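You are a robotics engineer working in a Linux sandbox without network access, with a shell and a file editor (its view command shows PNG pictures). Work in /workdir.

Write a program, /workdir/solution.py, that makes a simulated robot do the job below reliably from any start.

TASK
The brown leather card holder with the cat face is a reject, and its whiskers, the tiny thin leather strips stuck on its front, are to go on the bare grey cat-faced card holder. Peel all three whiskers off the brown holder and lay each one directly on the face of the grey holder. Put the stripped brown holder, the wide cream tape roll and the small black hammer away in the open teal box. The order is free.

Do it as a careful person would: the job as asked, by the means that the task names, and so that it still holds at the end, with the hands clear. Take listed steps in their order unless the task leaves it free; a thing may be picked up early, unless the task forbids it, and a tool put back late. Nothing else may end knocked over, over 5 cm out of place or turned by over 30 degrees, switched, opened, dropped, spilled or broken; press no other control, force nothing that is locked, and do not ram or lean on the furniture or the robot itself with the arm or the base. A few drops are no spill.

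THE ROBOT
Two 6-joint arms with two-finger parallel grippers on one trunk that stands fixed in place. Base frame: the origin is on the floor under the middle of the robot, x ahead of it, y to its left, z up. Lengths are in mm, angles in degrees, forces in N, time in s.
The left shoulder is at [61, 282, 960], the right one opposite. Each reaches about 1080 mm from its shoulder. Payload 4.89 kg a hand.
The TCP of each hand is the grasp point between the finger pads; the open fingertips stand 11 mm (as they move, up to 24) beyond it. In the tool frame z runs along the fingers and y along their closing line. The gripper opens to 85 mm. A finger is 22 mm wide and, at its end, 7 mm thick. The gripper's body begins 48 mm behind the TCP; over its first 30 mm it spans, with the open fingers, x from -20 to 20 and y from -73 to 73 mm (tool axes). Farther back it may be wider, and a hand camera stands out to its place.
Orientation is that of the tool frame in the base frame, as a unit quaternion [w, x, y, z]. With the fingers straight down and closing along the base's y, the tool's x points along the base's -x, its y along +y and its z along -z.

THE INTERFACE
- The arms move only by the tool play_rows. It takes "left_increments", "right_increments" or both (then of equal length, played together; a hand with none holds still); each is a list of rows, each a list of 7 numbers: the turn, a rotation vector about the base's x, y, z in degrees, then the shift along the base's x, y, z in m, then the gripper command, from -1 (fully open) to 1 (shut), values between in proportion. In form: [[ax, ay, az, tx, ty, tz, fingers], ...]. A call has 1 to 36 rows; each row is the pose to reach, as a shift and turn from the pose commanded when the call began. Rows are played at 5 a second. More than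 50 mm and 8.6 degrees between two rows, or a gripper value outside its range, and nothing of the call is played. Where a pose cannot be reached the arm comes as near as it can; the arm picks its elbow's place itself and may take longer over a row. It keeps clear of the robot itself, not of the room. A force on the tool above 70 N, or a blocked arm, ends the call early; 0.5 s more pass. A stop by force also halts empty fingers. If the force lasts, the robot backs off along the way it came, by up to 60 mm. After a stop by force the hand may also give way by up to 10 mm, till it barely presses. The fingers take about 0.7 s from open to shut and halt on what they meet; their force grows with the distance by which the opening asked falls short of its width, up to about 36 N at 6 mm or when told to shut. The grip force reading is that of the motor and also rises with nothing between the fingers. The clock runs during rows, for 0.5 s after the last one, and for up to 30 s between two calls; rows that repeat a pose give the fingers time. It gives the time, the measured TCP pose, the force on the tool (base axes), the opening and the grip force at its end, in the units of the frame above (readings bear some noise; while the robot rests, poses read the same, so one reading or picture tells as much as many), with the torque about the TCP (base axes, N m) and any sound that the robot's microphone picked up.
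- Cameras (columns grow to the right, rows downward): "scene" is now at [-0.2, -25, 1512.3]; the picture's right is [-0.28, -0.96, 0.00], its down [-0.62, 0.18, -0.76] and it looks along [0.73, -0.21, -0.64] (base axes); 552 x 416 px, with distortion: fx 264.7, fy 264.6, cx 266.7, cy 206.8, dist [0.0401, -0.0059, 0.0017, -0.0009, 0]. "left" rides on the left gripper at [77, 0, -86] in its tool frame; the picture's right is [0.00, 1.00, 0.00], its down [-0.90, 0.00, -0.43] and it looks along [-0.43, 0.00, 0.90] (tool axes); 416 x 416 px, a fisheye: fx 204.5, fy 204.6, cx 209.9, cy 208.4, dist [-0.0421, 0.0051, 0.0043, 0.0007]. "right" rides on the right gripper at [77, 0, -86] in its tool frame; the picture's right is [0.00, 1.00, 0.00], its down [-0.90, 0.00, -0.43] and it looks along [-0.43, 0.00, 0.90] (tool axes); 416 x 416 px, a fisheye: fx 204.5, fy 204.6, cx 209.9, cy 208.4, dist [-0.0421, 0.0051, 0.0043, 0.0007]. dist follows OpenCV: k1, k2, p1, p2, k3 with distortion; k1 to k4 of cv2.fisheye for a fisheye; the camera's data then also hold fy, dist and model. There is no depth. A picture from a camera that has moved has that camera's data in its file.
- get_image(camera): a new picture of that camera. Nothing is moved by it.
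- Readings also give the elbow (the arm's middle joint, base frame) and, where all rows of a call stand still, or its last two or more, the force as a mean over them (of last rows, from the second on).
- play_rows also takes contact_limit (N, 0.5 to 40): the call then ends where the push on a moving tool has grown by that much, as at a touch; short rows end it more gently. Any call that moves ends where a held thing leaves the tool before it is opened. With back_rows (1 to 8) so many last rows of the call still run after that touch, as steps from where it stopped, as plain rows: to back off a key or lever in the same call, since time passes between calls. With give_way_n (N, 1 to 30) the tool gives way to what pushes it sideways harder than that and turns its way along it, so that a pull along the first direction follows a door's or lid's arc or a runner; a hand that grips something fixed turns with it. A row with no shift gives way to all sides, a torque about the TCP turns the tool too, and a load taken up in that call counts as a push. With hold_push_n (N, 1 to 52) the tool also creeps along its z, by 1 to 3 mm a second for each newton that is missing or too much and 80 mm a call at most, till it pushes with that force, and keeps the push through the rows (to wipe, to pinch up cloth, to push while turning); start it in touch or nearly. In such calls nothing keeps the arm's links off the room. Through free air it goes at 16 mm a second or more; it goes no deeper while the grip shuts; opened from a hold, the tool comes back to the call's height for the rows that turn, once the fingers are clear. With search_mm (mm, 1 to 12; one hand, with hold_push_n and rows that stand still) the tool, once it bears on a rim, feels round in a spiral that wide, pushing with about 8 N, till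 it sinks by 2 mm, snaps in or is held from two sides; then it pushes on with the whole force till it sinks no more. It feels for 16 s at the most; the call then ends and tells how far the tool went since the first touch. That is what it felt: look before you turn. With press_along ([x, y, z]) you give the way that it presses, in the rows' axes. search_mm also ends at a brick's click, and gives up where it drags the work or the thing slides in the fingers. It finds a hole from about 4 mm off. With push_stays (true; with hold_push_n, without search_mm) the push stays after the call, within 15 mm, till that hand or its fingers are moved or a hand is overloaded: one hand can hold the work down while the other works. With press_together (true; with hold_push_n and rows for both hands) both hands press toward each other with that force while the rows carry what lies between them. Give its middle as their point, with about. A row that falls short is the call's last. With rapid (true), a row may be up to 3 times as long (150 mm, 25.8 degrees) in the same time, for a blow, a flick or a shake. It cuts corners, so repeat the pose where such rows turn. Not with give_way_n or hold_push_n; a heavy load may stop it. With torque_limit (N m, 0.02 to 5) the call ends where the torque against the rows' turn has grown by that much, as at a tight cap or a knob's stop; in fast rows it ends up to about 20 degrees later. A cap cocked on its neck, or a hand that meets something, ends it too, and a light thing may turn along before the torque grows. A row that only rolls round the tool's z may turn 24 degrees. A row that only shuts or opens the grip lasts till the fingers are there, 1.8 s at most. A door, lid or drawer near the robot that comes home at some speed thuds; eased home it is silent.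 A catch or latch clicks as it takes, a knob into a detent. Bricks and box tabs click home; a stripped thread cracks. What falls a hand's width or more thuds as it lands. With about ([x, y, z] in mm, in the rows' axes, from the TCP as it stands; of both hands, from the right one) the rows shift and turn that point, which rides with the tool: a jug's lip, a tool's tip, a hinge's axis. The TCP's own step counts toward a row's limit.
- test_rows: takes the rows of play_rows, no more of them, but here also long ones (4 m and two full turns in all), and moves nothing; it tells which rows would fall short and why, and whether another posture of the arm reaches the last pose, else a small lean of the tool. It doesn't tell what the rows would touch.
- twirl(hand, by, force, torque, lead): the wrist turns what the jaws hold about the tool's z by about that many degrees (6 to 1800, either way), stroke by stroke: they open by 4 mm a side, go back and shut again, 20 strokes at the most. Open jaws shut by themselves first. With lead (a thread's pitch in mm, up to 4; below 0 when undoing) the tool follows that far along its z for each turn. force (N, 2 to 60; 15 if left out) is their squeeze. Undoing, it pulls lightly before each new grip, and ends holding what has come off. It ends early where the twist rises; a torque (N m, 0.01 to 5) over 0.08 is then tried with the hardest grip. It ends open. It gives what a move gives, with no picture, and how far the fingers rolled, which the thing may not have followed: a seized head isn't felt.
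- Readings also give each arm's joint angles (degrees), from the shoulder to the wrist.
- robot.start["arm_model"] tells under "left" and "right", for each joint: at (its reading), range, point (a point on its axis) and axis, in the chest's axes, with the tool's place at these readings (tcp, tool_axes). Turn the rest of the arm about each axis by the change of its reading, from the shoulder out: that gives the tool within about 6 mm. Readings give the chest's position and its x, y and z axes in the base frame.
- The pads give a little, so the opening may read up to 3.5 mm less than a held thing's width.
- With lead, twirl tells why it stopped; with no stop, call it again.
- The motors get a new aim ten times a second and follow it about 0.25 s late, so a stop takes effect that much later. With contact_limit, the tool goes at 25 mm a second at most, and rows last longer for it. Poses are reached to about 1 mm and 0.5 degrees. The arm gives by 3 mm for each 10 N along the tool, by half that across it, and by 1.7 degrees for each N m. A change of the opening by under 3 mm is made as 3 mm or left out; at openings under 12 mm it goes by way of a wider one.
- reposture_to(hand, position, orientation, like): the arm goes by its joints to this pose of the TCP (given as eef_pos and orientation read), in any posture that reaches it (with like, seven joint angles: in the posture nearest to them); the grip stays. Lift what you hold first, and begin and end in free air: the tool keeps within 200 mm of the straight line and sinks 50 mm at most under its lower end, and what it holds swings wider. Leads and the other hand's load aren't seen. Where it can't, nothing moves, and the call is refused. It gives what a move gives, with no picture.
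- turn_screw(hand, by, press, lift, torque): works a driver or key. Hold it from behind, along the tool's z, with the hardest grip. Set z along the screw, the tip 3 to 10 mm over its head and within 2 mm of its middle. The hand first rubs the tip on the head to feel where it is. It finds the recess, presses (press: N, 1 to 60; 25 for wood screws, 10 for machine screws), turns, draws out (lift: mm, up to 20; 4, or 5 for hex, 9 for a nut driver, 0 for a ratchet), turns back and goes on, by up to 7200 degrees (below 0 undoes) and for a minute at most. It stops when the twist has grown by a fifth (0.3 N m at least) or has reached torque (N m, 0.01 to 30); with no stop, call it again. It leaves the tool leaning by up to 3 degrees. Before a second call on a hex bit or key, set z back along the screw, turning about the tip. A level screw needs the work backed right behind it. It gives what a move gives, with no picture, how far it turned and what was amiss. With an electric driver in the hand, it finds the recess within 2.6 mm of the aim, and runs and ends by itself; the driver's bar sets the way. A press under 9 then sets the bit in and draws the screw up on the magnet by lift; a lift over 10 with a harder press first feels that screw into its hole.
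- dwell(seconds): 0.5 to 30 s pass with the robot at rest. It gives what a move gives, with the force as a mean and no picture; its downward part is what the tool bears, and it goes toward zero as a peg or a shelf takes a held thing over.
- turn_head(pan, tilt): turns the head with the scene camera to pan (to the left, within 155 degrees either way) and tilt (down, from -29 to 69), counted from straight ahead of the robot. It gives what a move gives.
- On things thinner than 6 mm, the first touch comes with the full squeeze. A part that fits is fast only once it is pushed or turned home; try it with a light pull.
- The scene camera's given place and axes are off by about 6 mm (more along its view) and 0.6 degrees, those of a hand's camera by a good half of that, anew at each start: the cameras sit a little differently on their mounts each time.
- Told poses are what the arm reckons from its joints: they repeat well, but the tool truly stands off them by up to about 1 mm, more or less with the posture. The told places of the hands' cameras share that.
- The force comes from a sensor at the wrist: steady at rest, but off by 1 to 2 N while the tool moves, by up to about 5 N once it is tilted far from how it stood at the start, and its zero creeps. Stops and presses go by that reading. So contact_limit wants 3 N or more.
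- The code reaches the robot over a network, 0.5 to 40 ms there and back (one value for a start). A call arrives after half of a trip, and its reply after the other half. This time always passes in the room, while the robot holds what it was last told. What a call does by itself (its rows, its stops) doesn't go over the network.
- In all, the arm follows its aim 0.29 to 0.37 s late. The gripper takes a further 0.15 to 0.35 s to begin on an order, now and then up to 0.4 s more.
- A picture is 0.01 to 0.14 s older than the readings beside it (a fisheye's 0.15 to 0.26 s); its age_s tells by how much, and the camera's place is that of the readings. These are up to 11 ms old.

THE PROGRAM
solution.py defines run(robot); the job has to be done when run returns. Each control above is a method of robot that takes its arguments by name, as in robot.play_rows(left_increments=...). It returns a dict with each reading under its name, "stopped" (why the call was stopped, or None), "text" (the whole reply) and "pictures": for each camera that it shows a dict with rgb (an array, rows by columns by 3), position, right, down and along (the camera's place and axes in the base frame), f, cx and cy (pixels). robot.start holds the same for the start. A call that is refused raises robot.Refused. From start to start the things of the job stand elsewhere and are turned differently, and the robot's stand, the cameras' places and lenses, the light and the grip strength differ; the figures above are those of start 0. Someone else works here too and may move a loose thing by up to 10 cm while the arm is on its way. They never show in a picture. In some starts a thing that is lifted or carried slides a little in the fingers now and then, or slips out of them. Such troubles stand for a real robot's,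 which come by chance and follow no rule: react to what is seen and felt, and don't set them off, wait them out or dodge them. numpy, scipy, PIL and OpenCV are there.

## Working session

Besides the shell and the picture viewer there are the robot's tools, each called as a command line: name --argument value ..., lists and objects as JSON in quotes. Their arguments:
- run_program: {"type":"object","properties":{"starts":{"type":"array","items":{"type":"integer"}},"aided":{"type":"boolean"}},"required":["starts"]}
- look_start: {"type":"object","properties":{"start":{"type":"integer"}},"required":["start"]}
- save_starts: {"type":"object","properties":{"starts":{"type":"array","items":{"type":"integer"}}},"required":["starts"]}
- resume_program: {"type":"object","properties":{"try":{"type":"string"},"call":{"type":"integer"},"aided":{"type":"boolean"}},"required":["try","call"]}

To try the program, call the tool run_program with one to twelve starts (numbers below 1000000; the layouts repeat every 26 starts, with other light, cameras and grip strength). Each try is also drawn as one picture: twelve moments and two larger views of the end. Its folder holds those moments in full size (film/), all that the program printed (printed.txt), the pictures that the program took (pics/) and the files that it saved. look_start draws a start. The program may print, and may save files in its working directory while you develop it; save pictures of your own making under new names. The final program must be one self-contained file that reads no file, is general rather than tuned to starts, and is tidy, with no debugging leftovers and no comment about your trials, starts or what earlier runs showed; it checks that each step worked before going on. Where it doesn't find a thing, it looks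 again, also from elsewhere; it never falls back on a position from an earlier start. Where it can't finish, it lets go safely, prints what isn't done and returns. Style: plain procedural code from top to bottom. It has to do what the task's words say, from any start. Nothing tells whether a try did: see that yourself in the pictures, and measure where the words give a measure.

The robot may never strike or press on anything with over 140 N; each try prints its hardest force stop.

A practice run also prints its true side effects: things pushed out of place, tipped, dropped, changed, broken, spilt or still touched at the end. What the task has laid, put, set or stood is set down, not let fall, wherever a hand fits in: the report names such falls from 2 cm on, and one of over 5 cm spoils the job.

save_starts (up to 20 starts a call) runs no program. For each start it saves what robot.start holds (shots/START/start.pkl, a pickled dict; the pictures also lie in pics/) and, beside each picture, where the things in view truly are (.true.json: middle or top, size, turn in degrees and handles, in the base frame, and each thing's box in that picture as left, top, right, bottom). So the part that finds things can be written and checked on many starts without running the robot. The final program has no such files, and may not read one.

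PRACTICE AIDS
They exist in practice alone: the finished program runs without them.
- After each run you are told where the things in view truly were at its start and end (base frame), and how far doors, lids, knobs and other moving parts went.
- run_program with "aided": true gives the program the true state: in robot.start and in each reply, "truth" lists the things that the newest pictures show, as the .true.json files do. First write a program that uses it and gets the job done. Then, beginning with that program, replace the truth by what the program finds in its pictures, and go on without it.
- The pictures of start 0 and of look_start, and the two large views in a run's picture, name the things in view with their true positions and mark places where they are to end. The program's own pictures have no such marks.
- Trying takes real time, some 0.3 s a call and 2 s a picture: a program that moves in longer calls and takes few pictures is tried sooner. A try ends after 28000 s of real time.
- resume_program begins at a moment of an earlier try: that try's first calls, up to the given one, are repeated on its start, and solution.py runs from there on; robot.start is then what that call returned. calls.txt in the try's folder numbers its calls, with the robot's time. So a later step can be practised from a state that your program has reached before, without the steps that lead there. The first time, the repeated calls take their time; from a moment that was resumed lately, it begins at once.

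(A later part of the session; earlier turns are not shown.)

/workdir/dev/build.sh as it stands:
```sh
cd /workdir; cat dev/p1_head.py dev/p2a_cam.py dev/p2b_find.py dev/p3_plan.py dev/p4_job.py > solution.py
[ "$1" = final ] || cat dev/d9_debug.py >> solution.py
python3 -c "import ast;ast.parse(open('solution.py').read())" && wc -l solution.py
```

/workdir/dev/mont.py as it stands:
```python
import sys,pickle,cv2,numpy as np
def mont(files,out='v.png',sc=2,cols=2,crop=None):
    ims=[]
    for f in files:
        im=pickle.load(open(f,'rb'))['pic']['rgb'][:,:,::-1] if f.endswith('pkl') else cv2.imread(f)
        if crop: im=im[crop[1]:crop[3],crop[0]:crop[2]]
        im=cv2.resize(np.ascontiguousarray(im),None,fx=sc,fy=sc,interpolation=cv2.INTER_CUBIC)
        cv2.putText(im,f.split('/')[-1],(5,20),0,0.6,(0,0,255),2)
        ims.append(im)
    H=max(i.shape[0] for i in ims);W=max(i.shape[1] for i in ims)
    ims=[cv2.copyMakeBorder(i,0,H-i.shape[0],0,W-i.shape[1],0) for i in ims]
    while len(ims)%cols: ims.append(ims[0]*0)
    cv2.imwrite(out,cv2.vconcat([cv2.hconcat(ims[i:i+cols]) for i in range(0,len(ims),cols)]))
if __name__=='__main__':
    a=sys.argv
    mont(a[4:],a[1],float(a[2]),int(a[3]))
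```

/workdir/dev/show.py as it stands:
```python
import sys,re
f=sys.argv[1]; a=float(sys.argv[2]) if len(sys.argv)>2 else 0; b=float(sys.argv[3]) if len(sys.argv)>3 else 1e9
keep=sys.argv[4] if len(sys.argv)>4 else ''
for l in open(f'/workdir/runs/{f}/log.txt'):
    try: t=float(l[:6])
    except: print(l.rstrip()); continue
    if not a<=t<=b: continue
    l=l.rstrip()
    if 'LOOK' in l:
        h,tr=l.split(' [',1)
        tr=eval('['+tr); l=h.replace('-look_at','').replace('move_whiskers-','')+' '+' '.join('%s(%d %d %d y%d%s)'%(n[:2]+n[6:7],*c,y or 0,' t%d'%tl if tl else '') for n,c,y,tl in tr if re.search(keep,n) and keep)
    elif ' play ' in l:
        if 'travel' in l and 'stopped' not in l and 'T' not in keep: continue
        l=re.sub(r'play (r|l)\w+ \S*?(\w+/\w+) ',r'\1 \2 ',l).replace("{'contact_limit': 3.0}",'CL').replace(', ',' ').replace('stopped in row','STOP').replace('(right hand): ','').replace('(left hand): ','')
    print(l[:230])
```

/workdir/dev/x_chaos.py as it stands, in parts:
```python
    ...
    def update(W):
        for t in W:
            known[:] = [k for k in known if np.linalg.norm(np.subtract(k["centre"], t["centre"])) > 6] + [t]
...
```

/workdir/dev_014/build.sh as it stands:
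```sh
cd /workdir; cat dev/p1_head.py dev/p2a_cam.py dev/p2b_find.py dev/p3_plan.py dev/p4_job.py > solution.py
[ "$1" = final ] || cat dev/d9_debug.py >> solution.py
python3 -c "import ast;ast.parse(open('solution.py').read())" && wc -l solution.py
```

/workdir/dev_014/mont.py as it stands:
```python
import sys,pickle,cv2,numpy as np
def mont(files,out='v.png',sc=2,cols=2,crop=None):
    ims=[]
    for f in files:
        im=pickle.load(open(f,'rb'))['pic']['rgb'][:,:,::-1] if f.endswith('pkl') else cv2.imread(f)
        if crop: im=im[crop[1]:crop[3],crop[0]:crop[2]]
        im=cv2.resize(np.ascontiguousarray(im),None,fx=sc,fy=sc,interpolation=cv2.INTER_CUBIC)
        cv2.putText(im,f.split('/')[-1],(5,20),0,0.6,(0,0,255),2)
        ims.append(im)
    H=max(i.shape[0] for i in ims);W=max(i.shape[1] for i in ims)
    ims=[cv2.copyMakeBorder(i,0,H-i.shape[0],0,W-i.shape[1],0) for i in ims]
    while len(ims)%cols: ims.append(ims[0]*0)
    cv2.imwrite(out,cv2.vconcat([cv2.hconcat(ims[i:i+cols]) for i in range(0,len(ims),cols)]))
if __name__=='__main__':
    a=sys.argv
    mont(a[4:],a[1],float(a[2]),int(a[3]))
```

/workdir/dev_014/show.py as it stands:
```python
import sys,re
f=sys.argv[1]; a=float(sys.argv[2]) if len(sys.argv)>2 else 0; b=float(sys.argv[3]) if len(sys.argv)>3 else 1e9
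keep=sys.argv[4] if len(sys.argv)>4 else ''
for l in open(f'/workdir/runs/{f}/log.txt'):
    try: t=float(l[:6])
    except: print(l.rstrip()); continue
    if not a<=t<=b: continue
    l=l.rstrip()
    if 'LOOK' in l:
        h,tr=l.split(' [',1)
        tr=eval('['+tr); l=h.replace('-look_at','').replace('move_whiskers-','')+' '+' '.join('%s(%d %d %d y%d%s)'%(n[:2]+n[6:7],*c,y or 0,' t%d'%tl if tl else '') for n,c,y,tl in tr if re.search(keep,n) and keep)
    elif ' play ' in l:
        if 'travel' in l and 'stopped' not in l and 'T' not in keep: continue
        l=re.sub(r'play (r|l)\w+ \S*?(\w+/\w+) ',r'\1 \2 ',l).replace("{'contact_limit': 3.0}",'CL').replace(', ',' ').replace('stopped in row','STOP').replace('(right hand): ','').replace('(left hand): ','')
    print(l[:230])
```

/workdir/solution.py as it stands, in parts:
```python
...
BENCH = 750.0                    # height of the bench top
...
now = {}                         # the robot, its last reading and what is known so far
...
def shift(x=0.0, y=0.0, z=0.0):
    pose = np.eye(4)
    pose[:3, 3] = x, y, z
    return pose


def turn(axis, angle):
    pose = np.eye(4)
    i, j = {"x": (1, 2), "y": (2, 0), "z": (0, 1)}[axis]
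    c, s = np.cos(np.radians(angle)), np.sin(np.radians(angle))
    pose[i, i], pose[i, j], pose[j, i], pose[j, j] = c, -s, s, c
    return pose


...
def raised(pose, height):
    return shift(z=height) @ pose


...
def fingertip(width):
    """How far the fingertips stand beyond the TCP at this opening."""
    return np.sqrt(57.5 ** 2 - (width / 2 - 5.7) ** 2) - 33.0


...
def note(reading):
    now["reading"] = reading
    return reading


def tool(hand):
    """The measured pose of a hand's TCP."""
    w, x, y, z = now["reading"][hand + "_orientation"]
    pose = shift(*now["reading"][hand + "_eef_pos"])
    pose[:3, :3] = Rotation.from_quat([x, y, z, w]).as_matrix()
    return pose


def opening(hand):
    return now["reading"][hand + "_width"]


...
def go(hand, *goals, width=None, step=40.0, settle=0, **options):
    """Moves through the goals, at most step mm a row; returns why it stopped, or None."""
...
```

```bash
cd /workdir; python3 dev/show.py 021_start24 20 110 'T' | cut -c1-190 | head -70
```

```text
  21.0 r look_at/travel 14  [661.2 7.3 908.3] goal [661.2 7.6 908.7] tilt 10 F [0.0 -0.3 0.4] T [0.04 0.02 0.01] w 85.1
  21.0 LOOK 04_get_bearings-use 
  21.0   calibrate True [ 2.6 -2.3 -6.6] [-0.14 -0.06  0.03]
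  21.0   spot box (800.4 -59.1 750.0 y61) 0.64
  21.0   spot box (801.0 -48.8 750.0 y45) 0.48
  21.0   spot box (798.7 -45.5 750.0 y45) 0.68
  21.0   spot box (809.1 -59.8 750.0 y58) 0.44
  21.0   spot box (800.9 -45.2 750.0 y45) 0.26
  21.0   spot box (802.3 -46.3 750.0 y44) 0.93
  21.0   spot box (799.6 -44.8 750.0 y44) 0.65
  28.0 r look_at/travel 8  [825.4 -33.7 954.1] goal [824.7 -33.3 954.0] tilt 0 F [-0.3 0.0 -0.2] T [0.01 -0.03 0.0] w 85.1
  28.0 LOOK 05_get_bearings-locate-follow 
  28.0   spot box (802.6 -46.6 750.0 y45) 0.93
  28.0   spot grey holder (641.8 -79.9 750.0 y-59) 0.94
  28.0   spot grey holder (647.7 -84.3 750.0 y-59) 0.93
  28.0   spot grey holder (648.5 -83.5 750.0 y-59) 0.90
  28.0   spot grey holder (648.1 -83.2 750.0 y-59) 0.93
  28.0   spot grey holder (649.2 -84.1 750.0 y-59) 0.93
  28.0   spot grey holder (648.5 -84.4 750.0 y-59) 0.94
  28.0   spot grey holder (649.4 -84.1 750.0 y-59) 0.93
  34.2 r look_at/travel 9  [690.5 -67.3 814.2] goal [690.6 -66.8 814.0] tilt 0 F [0.0 0.1 0.0] T [-0.01 0.01 0.0] w 85.1
  34.2 LOOK 06_get_bearings-locate-follow 
  34.2   spot grey holder (649.1 -84.0 750.0 y-59) 0.92
  37.0 r look_at/travel 9  [697.9 -70.7 813.8] goal [697.9 -70.9 814.0] tilt 0 F [-0.1 0.1 0.5] T [-0.01 0.0 0.02] w 85.1
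  37.0 LOOK 07_s-whiskers_on_grey-locate-follow 
  37.0   spot grey holder (648.9 -83.8 750.0 y-59) 0.91
  37.0   strips []
  40.2 r look_at/travel 10  [568.5 59.0 923.8] goal [568.6 58.9 924.0] tilt 0 F [0.0 -0.4 0.1] T [0.07 0.01 -0.01] w 85.1
  40.2 LOOK 08_-whiskers_on_brown-locate-follow 
  40.2   spot brown holder (538.1 43.5 750.0 y-45) 0.92
  43.5 r whiskers_on_brown/travel 12  [541.0 29.0 864.2] goal [540.7 29.2 863.8] tilt 17 F [0.5 1.0 -0.1] T [-0.14 0.1 -0.03] w 85.1
  46.4 r whiskers_on_brown/travel 11  [521.9 8.4 800.7] goal [521.9 9.1 800.2] tilt 28 F [1.0 1.1 -0.1] T [-0.11 0.13 -0.06] w 85.1
  46.4 LOOK 09_whiskers_on_brown 
  46.4   still brown holder (538.1 43.5 750.0 y-45) (538.5 43.7 750.0 y-45) 0.83 True
  50.7 r whiskers_on_brown/travel 18  [574.5 33.3 800.2] goal [574.8 33.5 800.2] tilt 28 F [1.7 0.8 -0.4] T [-0.14 0.17 -0.03] w 85.1
  50.7 LOOK 10_whiskers_on_brown 
  50.7   still brown holder (538.5 43.7 750.0 y-45) (537.8 44.4 750.0 y-45) 0.84 True
  55.6 r whiskers_on_brown/travel 21  [528.4 80.0 800.1] goal [528.3 80.3 800.2] tilt 28 F [-1.2 -1.1 1.0] T [0.07 -0.14 -0.11] w 85.1
  55.6 LOOK 11_whiskers_on_brown 
  55.6   still brown holder (537.8 44.4 750.0 y-45) (538.3 42.4 750.0 y-45) 0.79 True
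  55.6   calibrate True [ 2.1 -2.4 -6.1] [-0.17  0.03 -0.03]
  55.6   strips ['(27.6 -18.0 4.5 y49)', '(-26.1 -18.5 4.5 y-157)', '(-23.7 1.8 4.5 y158)']
  63.4 r look_past/travel 6  [545.3 70.0 813.7] goal [545.1 70.2 813.7] tilt 0 F [0.0 0.2 -0.3] T [-0.03 0.01 -0.01] w 35.8
  63.4 LOOK 12_take_whisker-look_past 
  63.4   still brown holder (538.3 42.4 750.0 y-45) (538.2 43.1 750.0 y-45) 0.94 True
  65.1 r take_whisker/travel 5  [545.5 10.3 784.5] goal [545.1 10.8 784.2] tilt 0 F [-0.1 0.4 0.4] T [-0.07 -0.01 0.01] w 35.8
  67.1 r take_whisker/touch 11 CL [545.5 10.3 776.8] goal [545.1 10.8 768.2] tilt 0 F [0.0 0.4 1.0] T [-0.02 0.01 0.0] w 35.8 STOP 7 the force on the tool changed
  68.0 r move_whiskers/take_whisker 1  [545.6 10.4 777.6] goal [545.5 10.3 777.7] tilt 0 F [-0.1 0.3 0.1] T [-0.05 -0.03 0.01] w 35.8
  70.2 r take_whisker/set_fingers 6  [545.6 10.4 777.7] goal [545.5 10.3 777.7] tilt 0 F [0.1 0.4 0.4] T [-0.06 0.0 0.01] w 25.9
  74.2 r lay_whisker/bring 15  [655.6 -110.9 784.3] goal [656.0 -111.0 784.7] tilt 0 F [-0.1 0.2 0.5] T [-0.04 -0.03 0.02] w 25.9
  74.2 LOOK 13_iskers-lay_whisker-stayed_put-stayed_put 
  74.2   glance grey holder 0.94 0.54 d2.6 True
  76.2 r lay_whisker/touch 8 CL [655.4 -110.7 777.7] goal [656.0 -111.0 773.7] tilt 0 F [-0.3 0.3 0.8] T [-0.04 -0.03 0.01] w 25.9 STOP 7 the force on the tool changed
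  77.0 r move_whiskers/lay_whisker 1  [655.6 -111.1 778.6] goal [655.4 -110.7 778.5] tilt 0 F [-0.3 0.1 0.5] T [-0.02 -0.03 0.0] w 25.9
  79.3 r release/set_fingers 6  [655.7 -111.1 778.7] goal [655.4 -110.7 778.5] tilt 0 F [-0.2 0.0 0.6] T [-0.01 -0.03 0.01] w 35.2
  80.7 r move_whiskers/lay_whisker 4  [655.5 -110.8 790.5] goal [655.4 -110.7 790.5] tilt 0 F [0.1 -0.2 -0.2] T [0.04 0.02 0.0] w 35.2
  82.2 r look_at/travel 4  [655.5 -110.8 920.1] goal [655.4 -110.7 920.0] tilt 0 F [0.0 -0.1 -0.1] T [0.03 0.01 -0.02] w 35.2
  84.4 r look_at/travel 8  [698.2 -70.3 813.7] goal [697.8 -70.7 814.0] tilt 0 F [0.0 0.0 0.4] T [0.0 0.01 -0.01] w 84.8
  84.4 LOOK 14_s-whiskers_on_grey-locate-follow 
  84.4   spot grey holder (649.2 -84.2 750.0 y-59) 0.92
  84.4   strips ['(27.0 -7.2 4.5 y179)']
  87.9 r look_past/travel 10  [513.9 80.8 813.8] goal [513.7 81.1 813.7] tilt 0 F [-0.3 0.1 0.0] T [0.0 -0.01 0.0] w 35.8
  87.9 LOOK 15_take_whisker-look_past 
  87.9   still brown holder (538.2 43.1 750.0 y-45) (538.9 43.8 750.0 y-44) 0.92 True
  89.4 r take_whisker/travel 4  [504.8 41.7 784.9] goal [504.4 41.2 785.2] tilt 0 F [-0.2 -0.1 0.5] T [0.0 0.0 0.02] w 35.8
  91.7 r take_whisker/touch 11 CL [504.8 41.7 777.1] goal [504.4 41.2 769.2] tilt 0 F [-0.1 0.4 1.8] T [-0.03 0.01 0.01] w 36.5 STOP 9 the force on the tool changed
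  92.5 r move_whiskers/take_whisker 1  [504.9 40.9 777.5] goal [504.8 41.7 778.0] tilt 0 F [-0.2 0.3 0.4] T [-0.01 -0.01 0.01] w 35.8
  95.0 r take_whisker/set_fingers 6  [505.0 40.9 777.8] goal [504.8 41.7 778.0] tilt 0 F [-0.1 0.3 0.3] T [-0.01 0.03 0.0] w 25.9
  98.3 r lay_whisker/bring 12  [611.2 -76.2 784.7] goal [611.2 -75.5 784.7] tilt 0 F [0.1 0.3 0.2] T [-0.06 0.02 0.0] w 25.9
  98.3 LOOK 16_iskers-lay_whisker-stayed_put-stayed_put 
```

View /workdir/runs/021_start24/film.png

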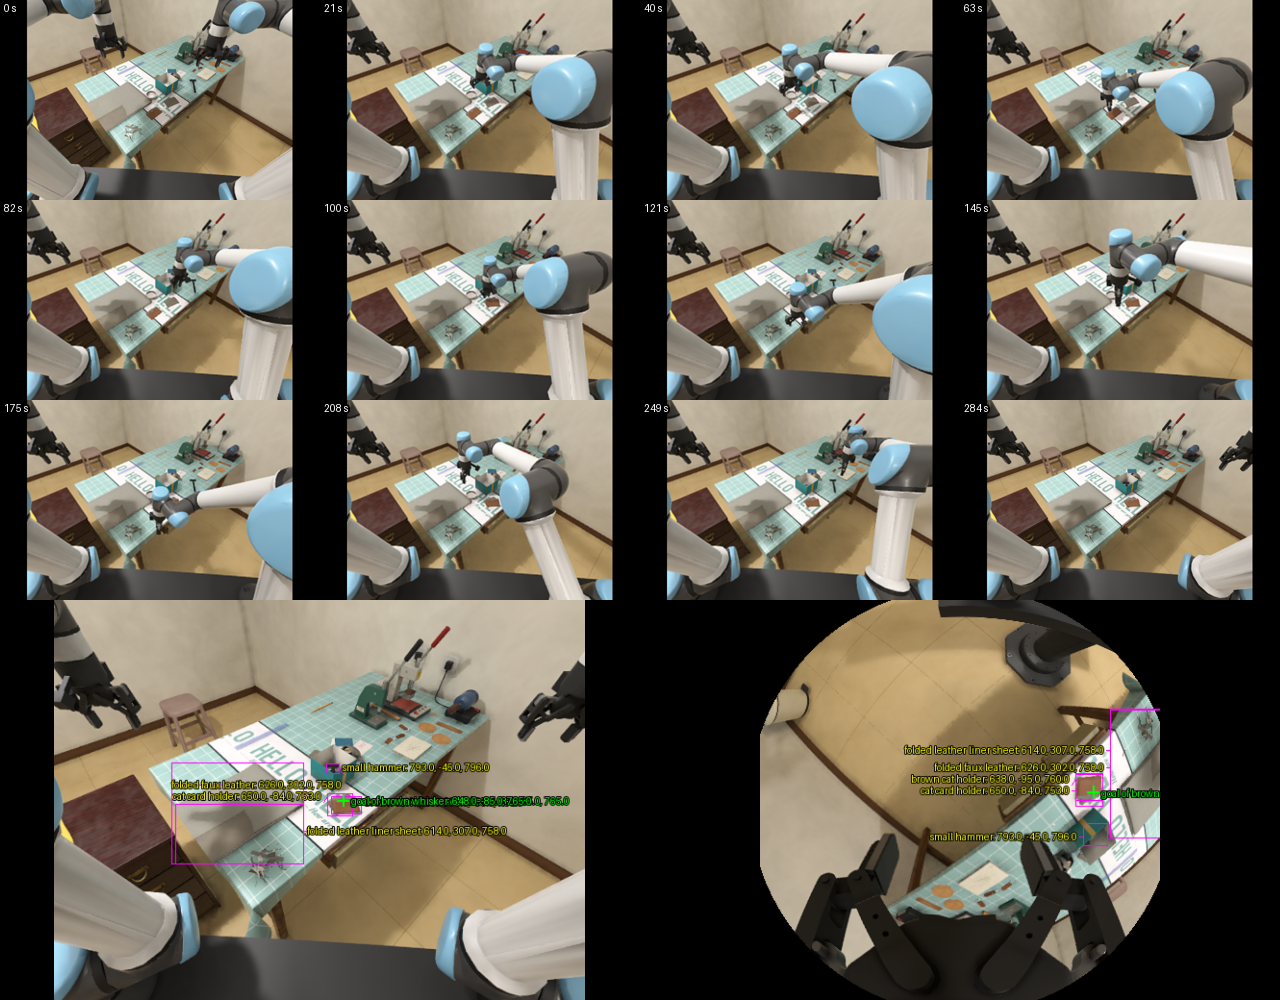

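```bash
cd /workdir; python3 dev/show.py 021_start24 98 125 'T' | cut -c1-190 | head -24; echo; python3 dev/show.py 021_start42 55 125 '' | grep -v spot | cut -c1-170 | head -40; python3 dev/mont.py v.png 1.2 3 runs/021_start24/15_*.pkl runs/021_start24/16_*.pkl runs/021_start24/17_*.pkl runs/021_start42/15_*.pkl runs/021_start42/16_*.pkl runs/021_start42/17_*.pkl
```

```text
  98.3 r lay_whisker/bring 12  [611.2 -76.2 784.7] goal [611.2 -75.5 784.7] tilt 0 F [0.1 0.3 0.2] T [-0.06 0.02 0.0] w 25.9
  98.3 LOOK 16_iskers-lay_whisker-stayed_put-stayed_put 
  98.3   glance grey holder 0.42 0.20 d11.4 False
 100.1 r look_past/travel 5  [661.3 -46.2 813.2] goal [661.2 -45.5 813.7] tilt 0 F [-0.2 0.1 0.2] T [-0.01 -0.03 0.01] w 25.9
 100.1 LOOK 17_lay_whisker-look_past 
 100.1   spot grey holder (562.8 -186.5 750.0 y135) 0.46
 100.1 TROUBLE the grey holder is not where it was
 102.2 r recover/set_fingers 6  [661.4 -46.4 813.2] goal [661.2 -45.5 813.7] tilt 0 F [-0.2 0.1 0.0] T [0.0 -0.02 0.02] w 25.9
 104.2 r recover/travel 7  [504.0 40.7 797.6] goal [504.4 41.2 798.2] tilt 0 F [0.2 0.2 0.4] T [-0.02 0.04 0.0] w 25.9
 106.5 r recover/touch 8 CL [504.3 40.5 776.0] goal [504.4 41.2 776.2] tilt 0 F [-0.5 0.0 0.5] T [0.02 -0.04 0.02] w 25.9
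 108.7 r release/set_fingers 6  [504.3 40.5 776.0] goal [504.4 41.2 776.2] tilt 0 F [-0.3 0.2 0.5] T [-0.01 -0.02 0.02] w 37.1
 110.5 r recover/recover 6  [504.4 40.6 919.9] goal [504.4 41.2 920.0] tilt 0 F [-0.3 0.1 0.0] T [-0.02 -0.04 -0.02] w 37.1
 113.8 r look_at/travel 13  [697.8 -71.5 813.4] goal [698.0 -71.1 814.0] tilt 0 F [0.2 0.1 0.3] T [0.0 0.04 -0.02] w 85.1
 113.8 LOOK 18_s-whiskers_on_grey-locate-follow 
 113.8   spot grey holder (638.4 -165.1 750.0 y-45) 0.50
 113.8   spot grey holder (638.4 -165.0 750.0 y-45) 0.51
 117.0 r look_at/travel 9  [669.4 2.6 1043.9] goal [669.7 2.6 1044.0] tilt 0 F [-0.2 0.0 0.1] T [0.02 -0.01 0.0] w 85.1
 117.0 LOOK 19_whiskers-whiskers_on_grey-locate 
 117.0   spot grey holder (383.7 -9.5 750.0 y136) 0.66
 120.7 r look_at/travel 12  [427.5 14.9 813.7] goal [427.5 15.8 814.0] tilt 0 F [0.0 0.3 0.5] T [-0.04 0.01 0.01] w 85.1
 120.7 LOOK 20_s-whiskers_on_grey-locate-follow 
 120.7   spot grey holder (476.3 -40.2 750.0 y-45) 0.50
 120.7   spot grey holder (559.0 -199.5 750.0 y135) 0.58

  62.6 LOOK 12_take_whisker-look_past 
  62.6   still brown holder (539.2 183.7 750.0 y-45) (539.1 184.6 750.0 y-45) 0.93 True
  66.4 r take_whisker/touch 11 CL [545.8 152.2 777.0] goal [545.9 152.6 768.2] tilt 0 F [-0.2 -0.4 1.1] T [0.07 0.01 0.03] w 35.7 STOP 8 the force on the tool changed
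  67.2 r move_whiskers/take_whisker 1  [545.4 152.3 778.0] goal [545.8 152.2 777.9] tilt 0 F [0.1 0.0 0.6] T [0.01 0.01 0.03] w 35.7
  69.4 r take_whisker/set_fingers 6  [545.4 152.3 778.0] goal [545.8 152.2 777.9] tilt 0 F [-0.1 -0.2 0.5] T [0.04 -0.01 0.04] w 26.1
  72.5 r lay_whisker/bring 11  [651.8 26.8 784.8] goal [651.4 26.6 784.7] tilt 0 F [0.3 -0.2 0.4] T [0.04 0.04 0.02] w 26.1
  72.5 LOOK 13_iskers-lay_whisker-stayed_put-stayed_put 
  72.5   glance grey holder 0.93 0.39 d2.0 True
  74.6 r lay_whisker/touch 8 CL [651.8 26.6 777.9] goal [651.4 26.6 773.7] tilt 0 F [0.0 -0.2 0.9] T [0.02 0.01 0.0] w 26.1 STOP 7 the force on the tool changed
  75.4 r move_whiskers/lay_whisker 1  [651.9 26.6 778.7] goal [651.8 26.6 778.7] tilt 0 F [0.3 0.0 0.0] T [0.0 0.06 0.01] w 26.1
  77.8 r release/set_fingers 6  [651.9 26.6 778.7] goal [651.8 26.6 778.7] tilt 0 F [0.3 -0.3 0.2] T [0.04 0.04 0.01] w 35.1
  79.2 r move_whiskers/lay_whisker 4  [651.8 26.6 790.6] goal [651.8 26.6 790.7] tilt 0 F [0.2 -0.1 0.2] T [0.02 0.01 0.0] w 35.1
  83.7 LOOK 14_s-whiskers_on_grey-locate-follow 
  83.7   strips ['(28.3 -12.6 4.5 y-151)']
  87.1 LOOK 15_take_whisker-look_past 
  87.1   still brown holder (539.1 184.6 750.0 y-45) (539.6 185.1 750.0 y-44) 0.92 True
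  90.8 r take_whisker/touch 11 CL [505.6 183.1 777.4] goal [505.6 182.6 769.2] tilt 0 F [0.1 -0.1 1.6] T [-0.02 -0.01 0.02] w 36.5 STOP 8 the force on the tool changed
  91.6 r move_whiskers/take_whisker 1  [505.6 183.0 777.8] goal [505.6 183.1 778.3] tilt 0 F [0.3 0.1 1.2] T [-0.01 0.0 0.03] w 36.5
  93.8 r take_whisker/set_fingers 6  [505.5 183.1 777.9] goal [505.6 183.1 778.3] tilt 0 F [0.1 0.0 0.5] T [-0.01 0.02 0.03] w 26.1
  97.0 r lay_whisker/bring 11  [611.7 65.9 784.2] goal [611.8 66.1 784.7] tilt 0 F [0.1 -0.1 0.4] T [0.0 0.01 0.02] w 26.1
  97.0 LOOK 16_iskers-lay_whisker-stayed_put-stayed_put 
  97.0   glance grey holder 0.37 0.17 d12.9 False
  98.7 LOOK 17_lay_whisker-look_past 
  98.7 TROUBLE the grey holder is not where it was
 100.8 r recover/set_fingers 6  [661.4 95.9 813.2] goal [661.8 96.1 813.7] tilt 0 F [-0.2 -0.1 0.2] T [0.01 -0.03 0.02] w 26.1
 104.9 r recover/touch 8 CL [505.2 182.6 775.9] goal [505.6 182.6 776.2] tilt 0 F [0.1 -0.5 0.4] T [0.07 0.0 0.02] w 26.1
 107.1 r release/set_fingers 6  [505.2 182.6 775.9] goal [505.6 182.6 776.2] tilt 0 F [0.3 -0.4 0.4] T [0.07 0.04 0.03] w 37.1
 108.9 r recover/recover 6  [505.1 182.3 920.1] goal [505.6 182.6 920.0] tilt 0 F [0.1 -0.2 -0.2] T [0.04 0.03 0.02] w 37.1
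 112.2 LOOK 18_s-whiskers_on_grey-locate-follow 
 115.4 LOOK 19_whiskers-whiskers_on_grey-locate 
 119.1 LOOK 20_s-whiskers_on_grey-locate-follow 
 123.2 LOOK 21_whiskers-whiskers_on_grey-locate 
```

View /workdir/v.png

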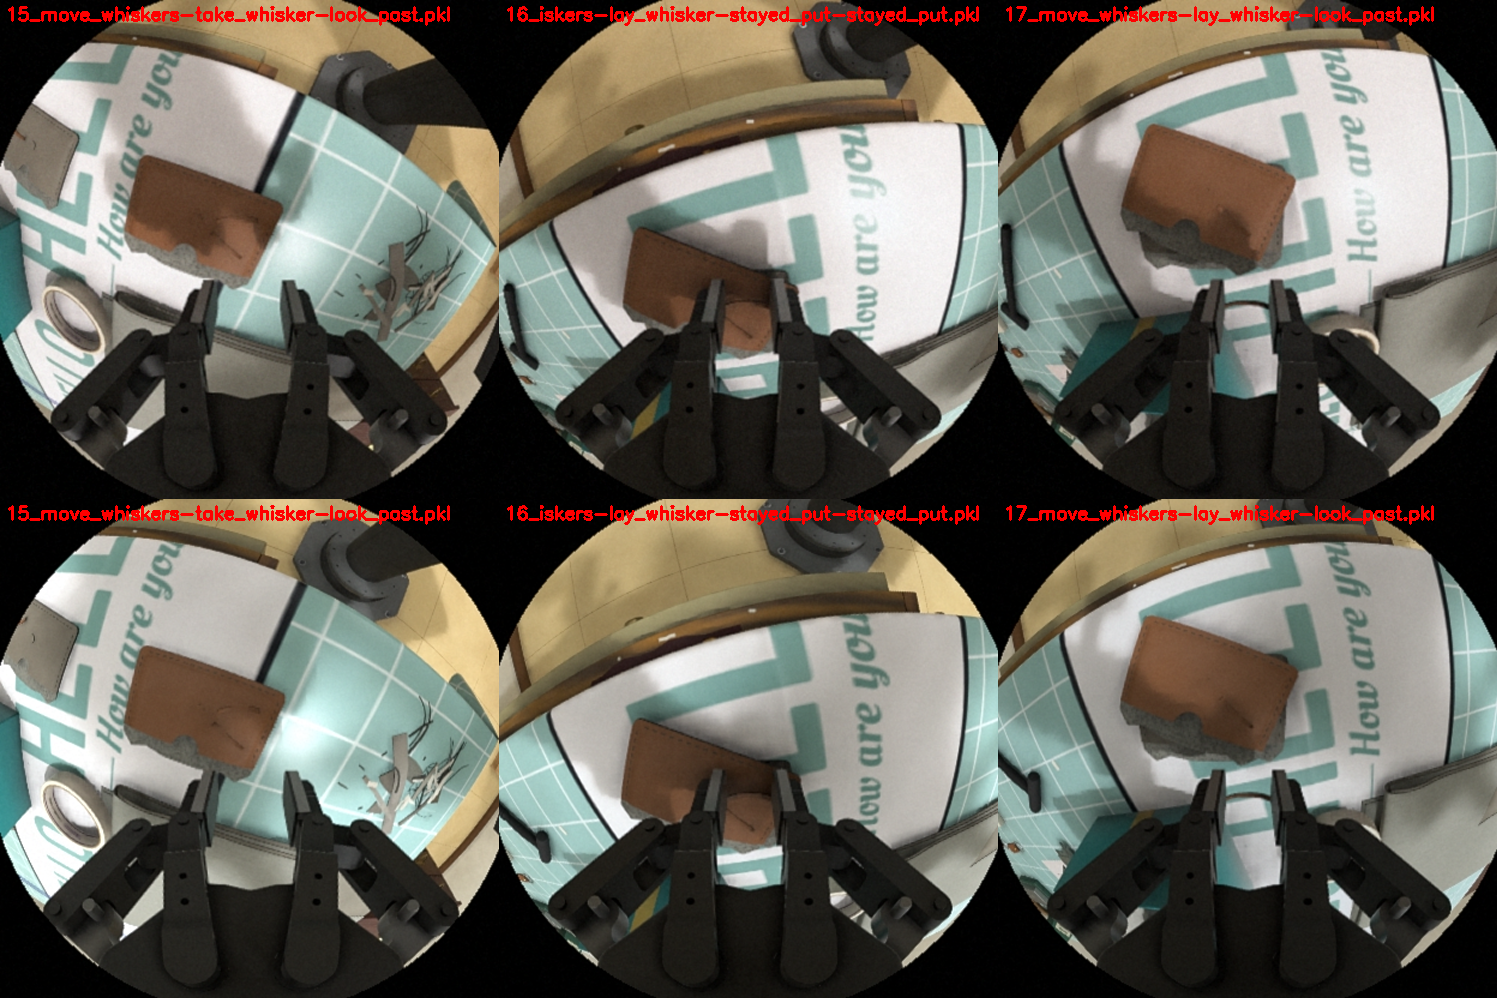

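```bash
cd /workdir; cat > dev/t_stick.py <<'EOF'
import re,sys,glob
for f in sorted(sum([glob.glob(f'/workdir/runs/{p}*/log.txt') for p in sys.argv[1:]],[])):
    out=[]; last=None
    for l in open(f):
        if 'take_whisker/touch' in l:
            m=re.search(r'\[([^\]]*)\] goal .* F \[([^\]]*)\].* w ([\d.]+)',l); p=eval(m[1]); F=eval(m[2])
            out.append('|t%.0f z%.1f F%.1f w%s'%(float(l[:6]),p[2],F[2],m[3]))
        if 'take_whisker/set_fingers' in l: out.append('>'+re.search(r' w ([\d.]+)',l)[1])
        if 'LOOK' in l and float(l[:6])<150:
            tr=eval('['+l.split(' [',1)[1])
            for n,c,y,t in tr:
                if n.startswith('brown cat') and (c,y)!=last: last=(c,y); out.append('B(%d %d %d y%d)'%(*c,y))
    print(f.split('/')[-2],' '.join(out))
EOF
python3 dev/t_stick.py 017 018 019 021
```

```text
017_start0 B(609 114 753 y-45) |t66 z776.9 F1.8 w36.0 >26.0 B(610 114 753 y-45) |t95 z777.4 F2.2 w36.0 >26.0 |t122 z777.5 F2.2 w36.7 >26.0 B(610 113 753 y-45)
017_start11 B(645 79 753 y-45) |t66 z776.8 F1.2 w36.5 >25.8 B(646 79 753 y-44) |t95 z777.5 F1.6 w36.5 >25.8 B(645 79 753 y-44) |t122 z777.7 F1.8 w36.1 >25.8 B(646 78 753 y-45)
017_start12 B(574 150 753 y-45) |t64 z776.9 F0.9 w35.9 >26.1 B(575 150 753 y-44) |t93 z777.3 F1.3 w35.9 >26.1 B(574 150 753 y-44) |t120 z777.5 F1.1 w35.9 >26.1 B(575 150 753 y-44)
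017_start15 B(609 43 753 y-45) |t66 z776.7 F1.4 w36.0 >25.9 B(610 44 753 y-44) |t95 z777.6 F1.5 w36.0 >25.9 |t121 z777.7 F0.9 w36.0 >25.9 B(611 43 753 y-44)
017_start16 B(538 185 753 y-45) |t65 z777.8 F0.9 w36.4 >26.0 B(540 185 753 y-44) |t117 z778.4 F1.3 w36.4 >26.0 |t148 z778.6 F0.7 w36.0 >26.0 |t197 z777.6 F0.9 w36.8 >20.8 |t259 z778.1 F1.3 w36.4 >22.0 |t310 z778.2 F0.1 w36.4 >20.8 |t372 z777.6 F0.7 w36.0 >20.0
017_start4 B(609 43 753 y-45) |t67 z776.9 F1.8 w36.8 >26.0 B(610 44 753 y-45) |t95 z777.2 F1.4 w36.3 >26.0 B(609 44 753 y-45) |t120 z777.8 F1.4 w36.1 >26.0 B(609 43 753 y-44)
018_start0 B(609 114 753 y-45) B(609 113 753 y-45)
018_start11 B(645 79 753 y-45) B(638 87 753 y-43)
018_start12 B(574 150 753 y-45)
018_start16 B(538 185 753 y-45)
019_start0 B(609 114 753 y-45) |t68 z776.7 F2.0 w36.0 >26.0 B(611 114 753 y-44) |t94 z777.4 F1.7 w36.0 >26.0 |t122 z777.3 F1.8 w36.7 >26.0
019_start11 B(645 79 753 y-45) |t68 z776.9 F1.3 w36.5 >25.8 |t93 z777.4 F1.5 w36.1 >25.8 B(644 80 753 y-45) |t116 z777.8 F1.8 w36.5 >25.8 B(644 78 753 y-45)
019_start12 B(574 150 753 y-45) |t67 z777.0 F0.4 w35.9 >26.1 B(575 150 753 y-44) |t93 z777.2 F1.3 w36.7 >26.1 |t117 z777.9 F1.1 w35.9 >26.1 B(575 149 753 y-44)
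019_start16 B(538 185 753 y-45) |t68 z777.8 F1.2 w36.4 >26.0 B(540 185 753 y-44) |t93 z778.3 F1.6 w36.8 >26.0 B(539 185 753 y-44) |t117 z778.5 F1.5 w36.0 >26.0 |t164 z777.7 F0.8 w36.8 >26.0
019_start17 B(538 185 753 y-45) |t66 z776.8 F1.1 w36.3 >26.1 B(539 185 753 y-45) |t90 z777.5 F1.8 w36.3 >26.1 B(538 185 753 y-45) |t135 z777.4 F2.3 w36.0 >26.1 B(538 186 753 y-44) |t165 z774.2 F1.2 w13.9 >7.9 >0.0 |t215 z774.3 F1.1 w13.9 >5.6 >3.3
019_start19 B(574 220 753 y-45) |t65 z777.1 F0.9 w36.0 >26.1 |t90 z777.3 F1.1 w36.0 >26.1 B(572 221 753 y-45) |t117 z777.3 F1.7 w36.0 >26.1 B(572 222 753 y-46)
021_start21 |t68 z777.3 F0.4 w35.5 >26.0 |t94 z777.5 F1.3 w36.5 >26.0 |t118 z777.7 F1.2 w35.9 >26.0
021_start22 |t66 z776.9 F1.2 w36.4 >26.0 |t92 z777.5 F1.7 w36.4 >26.0 |t116 z777.9 F2.1 w36.0 >26.0
021_start23 |t65 z776.3 F1.2 w35.5 >25.9 |t90 z776.6 F2.1 w36.0 >25.9 |t114 z777.0 F2.1 w36.5 >25.9
021_start24 |t67 z776.8 F1.0 w35.8 >25.9 |t92 z777.1 F1.8 w36.5 >25.9
021_start25 |t69 z776.9 F1.0 w36.0 >25.9 |t110 z776.9 F0.8 w36.0 >25.9 |t134 z777.6 F2.0 w36.0 >25.9 |t160 z777.5 F2.1 w36.7 >25.9
021_start42 |t66 z777.0 F1.1 w35.7 >26.1 |t91 z777.4 F1.6 w36.5 >26.1
```

```bash
cd /workdir; grep -n "" runs/021_start24/calls.txt | sed -n 22,56p | cut -c1-130; cat dev/x_slide.py | head -40
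```

```text
22:22 50.7 s play_rows
23:23 50.7 s get_image
24:24 55.6 s play_rows
25:25 55.7 s get_image
26:26 63.4 s play_rows
27:27 63.4 s get_image
28:28 65.1 s play_rows
29:29 67.1 s play_rows
30:30 68.0 s play_rows
31:31 70.2 s play_rows
32:32 74.2 s play_rows
33:33 74.2 s get_image
34:34 76.2 s play_rows
35:35 77.0 s play_rows
36:36 79.3 s play_rows
37:37 80.7 s play_rows
38:38 82.2 s play_rows
39:39 84.4 s play_rows
40:40 84.4 s get_image
41:41 87.9 s play_rows
42:42 87.9 s get_image
43:43 89.4 s play_rows
44:44 91.7 s play_rows
45:45 92.5 s play_rows
46:46 95.0 s play_rows
47:47 98.3 s play_rows
48:48 98.3 s get_image
49:49 100.1 s play_rows
50:50 100.1 s get_image
51:51 102.2 s play_rows
52:52 104.2 s play_rows
53:53 106.5 s play_rows
54:54 108.7 s play_rows
55:55 110.5 s play_rows
56:56 113.8 s play_rows

_N = {"brown holder": "brown cat holder", "tape roll": "double-sided tape roll", "hammer": "small hammer"}
def true_of(name):
    r = now["robot"].get_image(camera=now["hand"])
    return next((t for t in r["truth"] if t["name"] == _N[name]), None)
def run(robot):
    now.clear()
    now.update(robot=robot, reading=robot.start, bench=shift(z=BENCH), mount={}, surveys={}, failed=[], stowed=[])
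    now.update(aim={hand: tool(hand) for hand in HANDS}, width=dict.fromkeys(HANDS, OPEN))
    now.update(origin=None, searches=0, stripped=False)
    now["views"] = [as_view(camera, picture) for camera, picture in robot.start["pictures"].items()]
    get_bearings(); hand = now["hand"]
    for name in ("tape roll", "hammer", "brown holder", "tape roll", "hammer", "brown holder"):
        out = name[:6]
        try:
            locate(name); ways, grasp, key = take(name); t0 = now["reading"]["time_s"]
            base = now["aim"][hand]; last = None
            for k in range(8):
                t = true_of(name)
                if t:
                    p = np.array(t["centre"]) - tool(hand)[:3, 3]
                    if last is None or np.abs(p - last).max() > 1.6: out += " %.0fs:(%.0f %.0f %.0f t%s y%.0f)" % (now["reading"]["time_s"] - t0, *p, t.get("tilt"), t["yaw"]); last = p
                move(hand, shift(-10 * (k % 2 == 0), 10 * (k % 2 == 0), 70 * (k % 2 == 0)) @ base, step=12.0)
            touch(hand, raised(now["origin"], -2.0), step=3.0); release(hand, ways["free"]); go(hand, raised(base, 60))
        except Trouble as trouble:
            out += " LOST %.0fs z%.0f %s" % (now["reading"]["time_s"] - t0, tool(hand)[2, 3], str(trouble)[-75:-40]); release(hand, 60); go(hand, at_height(now["aim"][hand], TRAVEL))
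        print(out)
```

```bash
cd /workdir; cat > dev/x_peel.py <<'EOF'

def tell(tag):
    r = now["robot"].get_image(camera="right"); now["n"] = now.get("n", 0) + 1
    pickle.dump({"pic": r["pictures"]["right"]}, open("x%02d.pkl" % now["n"], "wb"))
    print(tag, "t%.1f" % now["reading"]["time_s"], "z%.1f" % tool("right")[2, 3], "w", opening("right"), "F", now["reading"]["right_wrist_force"],
          [(t["name"][:9], t.get("centre"), t.get("yaw"), t.get("tilt")) for t in r.get("truth") or [] if "brown" in t["name"]])
def run(robot):
    now.clear()
    now.update(robot=robot, reading=robot.start, bench=shift(z=BENCH), mount={}, surveys={}, failed=[], stowed=[], hand="right", load=None)
    now.update(aim={"right": tool("right")}, width={"right": 21.0})
    hand = "right"; base = tool(hand)
    tell("start")
    for h in (2, 5, 12):
        go(hand, raised(base, h), step=1.0, settle=1); tell("up %d" % h)
    for s in (2, 5, 15):
        note(robot.dwell(seconds=s)); tell("dwell %d" % s)
EOF
sh dev/build.sh; cat dev/x_peel.py >> solution.py
```

```text
1370 solution.py
```

resume_program --try "021_start24" --call 46 --aided true

```text
start 24: the program ran to its end; ended at 124 s after 13 calls; force stops 0; side effects: brown holder is still touched; whisker brown is still touched; picture: runs/022_start24/film.png
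truly, at the start (base frame, mm): cat card holder middle [650.0, -84.0, 753.0], turned -59.0 degrees; brown cat holder middle [538.0, 43.0, 753.0], turned -45.0 degrees; double-sided tape roll middle [703.0, 72.0, 762.0], turned -45.0 degrees; small hammer middle [835.0, -281.0, 758.0], turned 179.0 degrees; folded leather liner sheet middle [614.0, 307.0, 759.0], its own corners [[375.0, 333.0, 758.0], [377.0, 330.0, 757.0], [593.0, 545.0, 757.0], [591.0, 548.0, 759.0]], 52% lying open; folded faux leather middle [626.0, 302.0, 758.0], its own corners [[494.0, 222.0, 761.0], [376.0, 328.0, 754.0], [593.0, 545.0, 755.0], [590.0, 548.0, 761.0]], 59% lying open; faux leather sheet middle [624.0, 307.0, 753.0], its own corners [[391.0, 338.0, 753.0], [651.0, 65.0, 753.0], [858.0, 281.0, 753.0], [596.0, 542.0, 753.0]], 100% lying open; faux leather sheet middle [625.0, 305.0, 751.0], its own corners [[392.0, 338.0, 751.0], [651.0, 61.0, 751.0], [859.0, 279.0, 751.0], [596.0, 542.0, 751.0]], 100% lying open; leather offcut middle [428.0, 167.0, 752.0], turned -45.0 degrees; gift box middle [803.0, -46.0, 798.0], turned -45.0 degrees
truly, at the end (base frame, mm): crooked brown whisker middle [656.0, -110.0, 756.0], turned -59.0 degrees; cat card holder middle [650.0, -84.0, 753.0], turned -59.0 degrees; brown whisker middle [522.0, 63.0, 768.0], turned -66.0 degrees; brown whisker middle [508.0, 48.0, 768.0], turned 158.0 degrees; brown cat holder middle [538.0, 43.0, 765.0], turned -44.0 degrees; gift box top [803.0, -46.0, 754.0], turned -45.0 degrees; double-sided tape roll middle [703.0, 72.0, 762.0], turned -45.0 degrees; small hammer middle [835.0, -281.0, 758.0], turned 179.0 degrees; leather offcut middle [416.0, 150.0, 752.0], turned -45.0 degrees; leather sliver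 middle [383.0, 109.0, 750.0], turned -45.0 degrees; leather sliver middle [378.0, 116.0, 751.0], turned -45.0 degrees; leather sliver middle [411.0, 152.0, 755.0], turned -45.0 degrees; leather offcut middle [428.0, 167.0, 752.0], turned -45.0 degrees; leather sliver middle [378.0, 117.0, 750.0], turned -45.0 degrees; leather offcut middle [412.0, 166.0, 752.0], turned -45.0 degrees; leather offcut middle [392.0, 152.0, 750.0], turned -45.0 degrees
truly, parts that move: table drawer slides from 0 (shut) to 280 (open) mm: 0 at the start, 0 to 0 on the way, 0 at the end
start t95.0 z777.8 w 25.9 F [-0.1, 0.3, 0.3] [('crooked b', [656.0, -110.0, 756.0], -59.0, 0), ('brown whi', [522.0, 63.0, 756.0], -66.0, 0), ('brown whi', [508.0, 49.0, 756.0], 158.0, 0), ('brown cat', [538.0, 43.0, 753.0], -44.0, 0)]
up 2 t96.5 z779.5 w 25.9 F [-0.3, 0.3, -0.1] [('crooked b', [656.0, -110.0, 756.0], -59.0, 0), ('brown whi', [522.0, 63.0, 758.0], -66.0, 0), ('brown whi', [508.0, 49.0, 758.0], 158.0, 0), ('brown cat', [538.0, 43.0, 755.0], -44.0, 0)]
up 5 t98.1 z782.5 w 25.9 F [0.2, 0.1, -0.3] [('crooked b', [656.0, -110.0, 756.0], -59.0, 0), ('brown whi', [522.0, 63.0, 761.0], -66.0, 0), ('brown whi', [508.0, 49.0, 761.0], 158.0, 0), ('brown cat', [538.0, 43.0, 758.0], -44.0, 0)]
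up 12 t100.6 z789.9 w 25.9 F [-0.3, 0.0, -0.1] [('crooked b', [656.0, -110.0, 756.0], -59.0, 0), ('brown whi', [522.0, 63.0, 768.0], -66.0, 0), ('brown whi', [508.0, 49.0, 768.0], 158.0, 0), ('brown cat', [538.0, 43.0, 765.0], -44.0, 0)]
dwell 2 t103.1 z789.8 w 25.9 F [-0.4, 0.0, -0.4] [('crooked b', [656.0, -110.0, 756.0], -59.0, 0), ('brown whi', [522.0, 63.0, 768.0], -66.0, 0), ('brown whi', [508.0, 49.0, 768.0], 158.0, 0), ('brown cat', [538.0, 43.0, 765.0], -44.0, 0)]
dwell 5 t108.7 z789.8 w 25.9 F [-0.4, 0.0, -0.2] [('crooked b', [656.0, -110.0, 756.0], -59.0, 0), ('brown whi', [522.0, 63.0, 768.0], -66.0, 0), ('brown whi', [508.0, 49.0, 768.0], 158.0, 0), ('brown cat', [538.0, 43.0, 765.0], -44.0, 0)]
dwell 15 t124.3 z789.8 w 25.9 F [-0.4, 0.0, -0.2] [('crooked b', [656.0, -110.0, 756.0], -59.0, 0), ('brown whi', [522.0, 63.0, 768.0], -66.0, 0), ('brown whi', [508.0, 48.0, 768.0], 158.0, 0), ('brown cat', [538.0, 43.0, 765.0], -44.0, 0)]
```

```bash
cd /workdir; grep -n "" runs/021_start42/calls.txt | sed -n 43,47p | cut -c1-130; cat > dev/x_peel.py <<'EOF'

def tell(tag):
    r = now["robot"].get_image(camera="right"); now["n"] = now.get("n", 0) + 1
    pickle.dump({"pic": r["pictures"]["right"]}, open("x%02d.pkl" % now["n"], "wb"))
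    T = [t for t in r.get("truth") or [] if t["name"].startswith("brown")]
    print(tag, "z%.1f" % tool("right")[2, 3], "w", opening("right"), "F", now["reading"]["right_wrist_force"], now["reading"]["right_wrist_torque"],
          [(t["name"][6:9], *[round(c) for c in t.get("centre")], round(t.get("yaw")), t.get("tilt")) for t in T])
    return T
def run(robot):
    now.clear()
    now.update(robot=robot, reading=robot.start, bench=shift(z=BENCH), mount={}, surveys={}, failed=[], stowed=[], hand="right", load=None)
    now.update(aim={"right": tool("right")}, width={"right": 21.0})
    hand = "right"; start = tool(hand)
    centre = np.array([t["centre"] for t in tell("start") if "cat" in t["name"]][0])
    side = np.sign((centre - start[:3, 3]) @ start[:3, 1]); width = opening(hand)
    pivot = start @ shift(0, side * (width / 2 + 7.5), fingertip(width))
    for a in (1, 2, 3, 5, 8):
        go(hand, pivot @ turn("x", side * a) @ np.linalg.inv(pivot) @ start, settle=1); tell("rock %d" % a)
    go(hand, raised(start, 20), settle=1); tell("up")
EOF
sh dev/build.sh; cat dev/x_peel.py >> solution.py
```

```text
43:43 88.6 s play_rows
44:44 90.8 s play_rows
45:45 91.6 s play_rows
46:46 93.8 s play_rows
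47:47 97.0 s play_rows
1370 solution.py
```

resume_program --try "021_start24" --call 46 --aided true

```text
start 24: the program ran to its end; ended at 102 s after 13 calls; force stops 0; side effects: whisker brown is still touched; picture: runs/023_start24/film.png
truly, at the start (base frame, mm): cat card holder middle [650.0, -84.0, 753.0], turned -59.0 degrees; brown cat holder middle [538.0, 43.0, 753.0], turned -45.0 degrees; double-sided tape roll middle [703.0, 72.0, 762.0], turned -45.0 degrees; small hammer middle [835.0, -281.0, 758.0], turned 179.0 degrees; folded leather liner sheet middle [614.0, 307.0, 759.0], its own corners [[375.0, 333.0, 758.0], [377.0, 330.0, 757.0], [593.0, 545.0, 757.0], [591.0, 548.0, 759.0]], 52% lying open; folded faux leather middle [626.0, 302.0, 758.0], its own corners [[494.0, 222.0, 761.0], [376.0, 328.0, 754.0], [593.0, 545.0, 755.0], [590.0, 548.0, 761.0]], 59% lying open; faux leather sheet middle [624.0, 307.0, 753.0], its own corners [[391.0, 338.0, 753.0], [651.0, 65.0, 753.0], [858.0, 281.0, 753.0], [596.0, 542.0, 753.0]], 100% lying open; faux leather sheet middle [625.0, 305.0, 751.0], its own corners [[392.0, 338.0, 751.0], [651.0, 61.0, 751.0], [859.0, 279.0, 751.0], [596.0, 542.0, 751.0]], 100% lying open; leather offcut middle [428.0, 167.0, 752.0], turned -45.0 degrees; gift box middle [803.0, -46.0, 798.0], turned -45.0 degrees
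truly, at the end (base frame, mm): crooked brown whisker middle [656.0, -110.0, 756.0], turned -59.0 degrees; cat card holder middle [650.0, -84.0, 753.0], turned -59.0 degrees; brown whisker middle [522.0, 63.0, 756.0], turned -66.0 degrees; brown whisker middle [508.0, 49.0, 776.0], turned 158.0 degrees; brown cat holder middle [538.0, 44.0, 753.0], turned -44.0 degrees; gift box top [803.0, -46.0, 754.0], turned -45.0 degrees; double-sided tape roll middle [703.0, 72.0, 762.0], turned -45.0 degrees; small hammer middle [835.0, -281.0, 758.0], turned 179.0 degrees; brown nose middle [533.0, 38.0, 755.0], turned -44.0 degrees; leather offcut middle [416.0, 150.0, 752.0], turned -45.0 degrees; leather sliver middle [383.0, 109.0, 750.0], turned -45.0 degrees; leather sliver middle [378.0, 116.0, 751.0], turned -45.0 degrees; leather sliver middle [411.0, 152.0, 755.0], turned -45.0 degrees; leather offcut middle [428.0, 167.0, 752.0], turned -45.0 degrees; leather sliver middle [378.0, 117.0, 750.0], turned -45.0 degrees; leather offcut middle [412.0, 166.0, 752.0], turned -45.0 degrees
start z777.8 w 25.9 F [-0.1, 0.3, 0.3] [-0.01, 0.03, 0.0] [('whi', 522, 63, 756, -66, 0), ('whi', 508, 49, 756, 158, 0), ('cat', 538, 43, 753, -44, 0)]
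rock 1 z778.0 w 25.9 F [-0.6, 0.1, 0.6] [-0.03, -0.05, -0.01] [('whi', 522, 63, 756, -66, 0), ('whi', 508, 48, 756, 157, 1), ('cat', 538, 43, 753, -44, 0)]
rock 2 z778.3 w 25.9 F [-0.3, 0.4, 0.2] [-0.02, -0.02, -0.01] [('whi', 522, 63, 756, -66, 0), ('whi', 508, 49, 756, 157, 2), ('cat', 538, 44, 753, -44, 0)]
rock 3 z778.5 w 25.9 F [-0.4, 0.2, 0.7] [-0.01, -0.01, -0.02] [('whi', 522, 63, 756, -66, 0), ('whi', 507, 49, 757, 158, 3), ('cat', 538, 44, 753, -44, 0)]
rock 5 z779.2 w 25.9 F [-0.5, 0.0, 0.6] [0.0, -0.07, -0.01] [('whi', 522, 63, 756, -66, 0), ('whi', 508, 49, 758, 157, 5), ('cat', 538, 44, 753, -44, 0)]
rock 8 z780.4 w 25.9 F [-0.4, -0.1, 0.2] [0.02, -0.04, -0.02] [('whi', 522, 63, 756, -66, 0), ('whi', 508, 49, 759, 157, 8), ('cat', 538, 44, 753, -44, 0)]
up z797.5 w 25.9 F [-0.5, 0.3, -0.3] [-0.04, -0.06, 0.01] [('whi', 522, 63, 756, -66, 0), ('whi', 508, 49, 776, 158, 0), ('cat', 538, 44, 753, -44, 0), ('nos', 533, 38, 755, -44, 0)]
```

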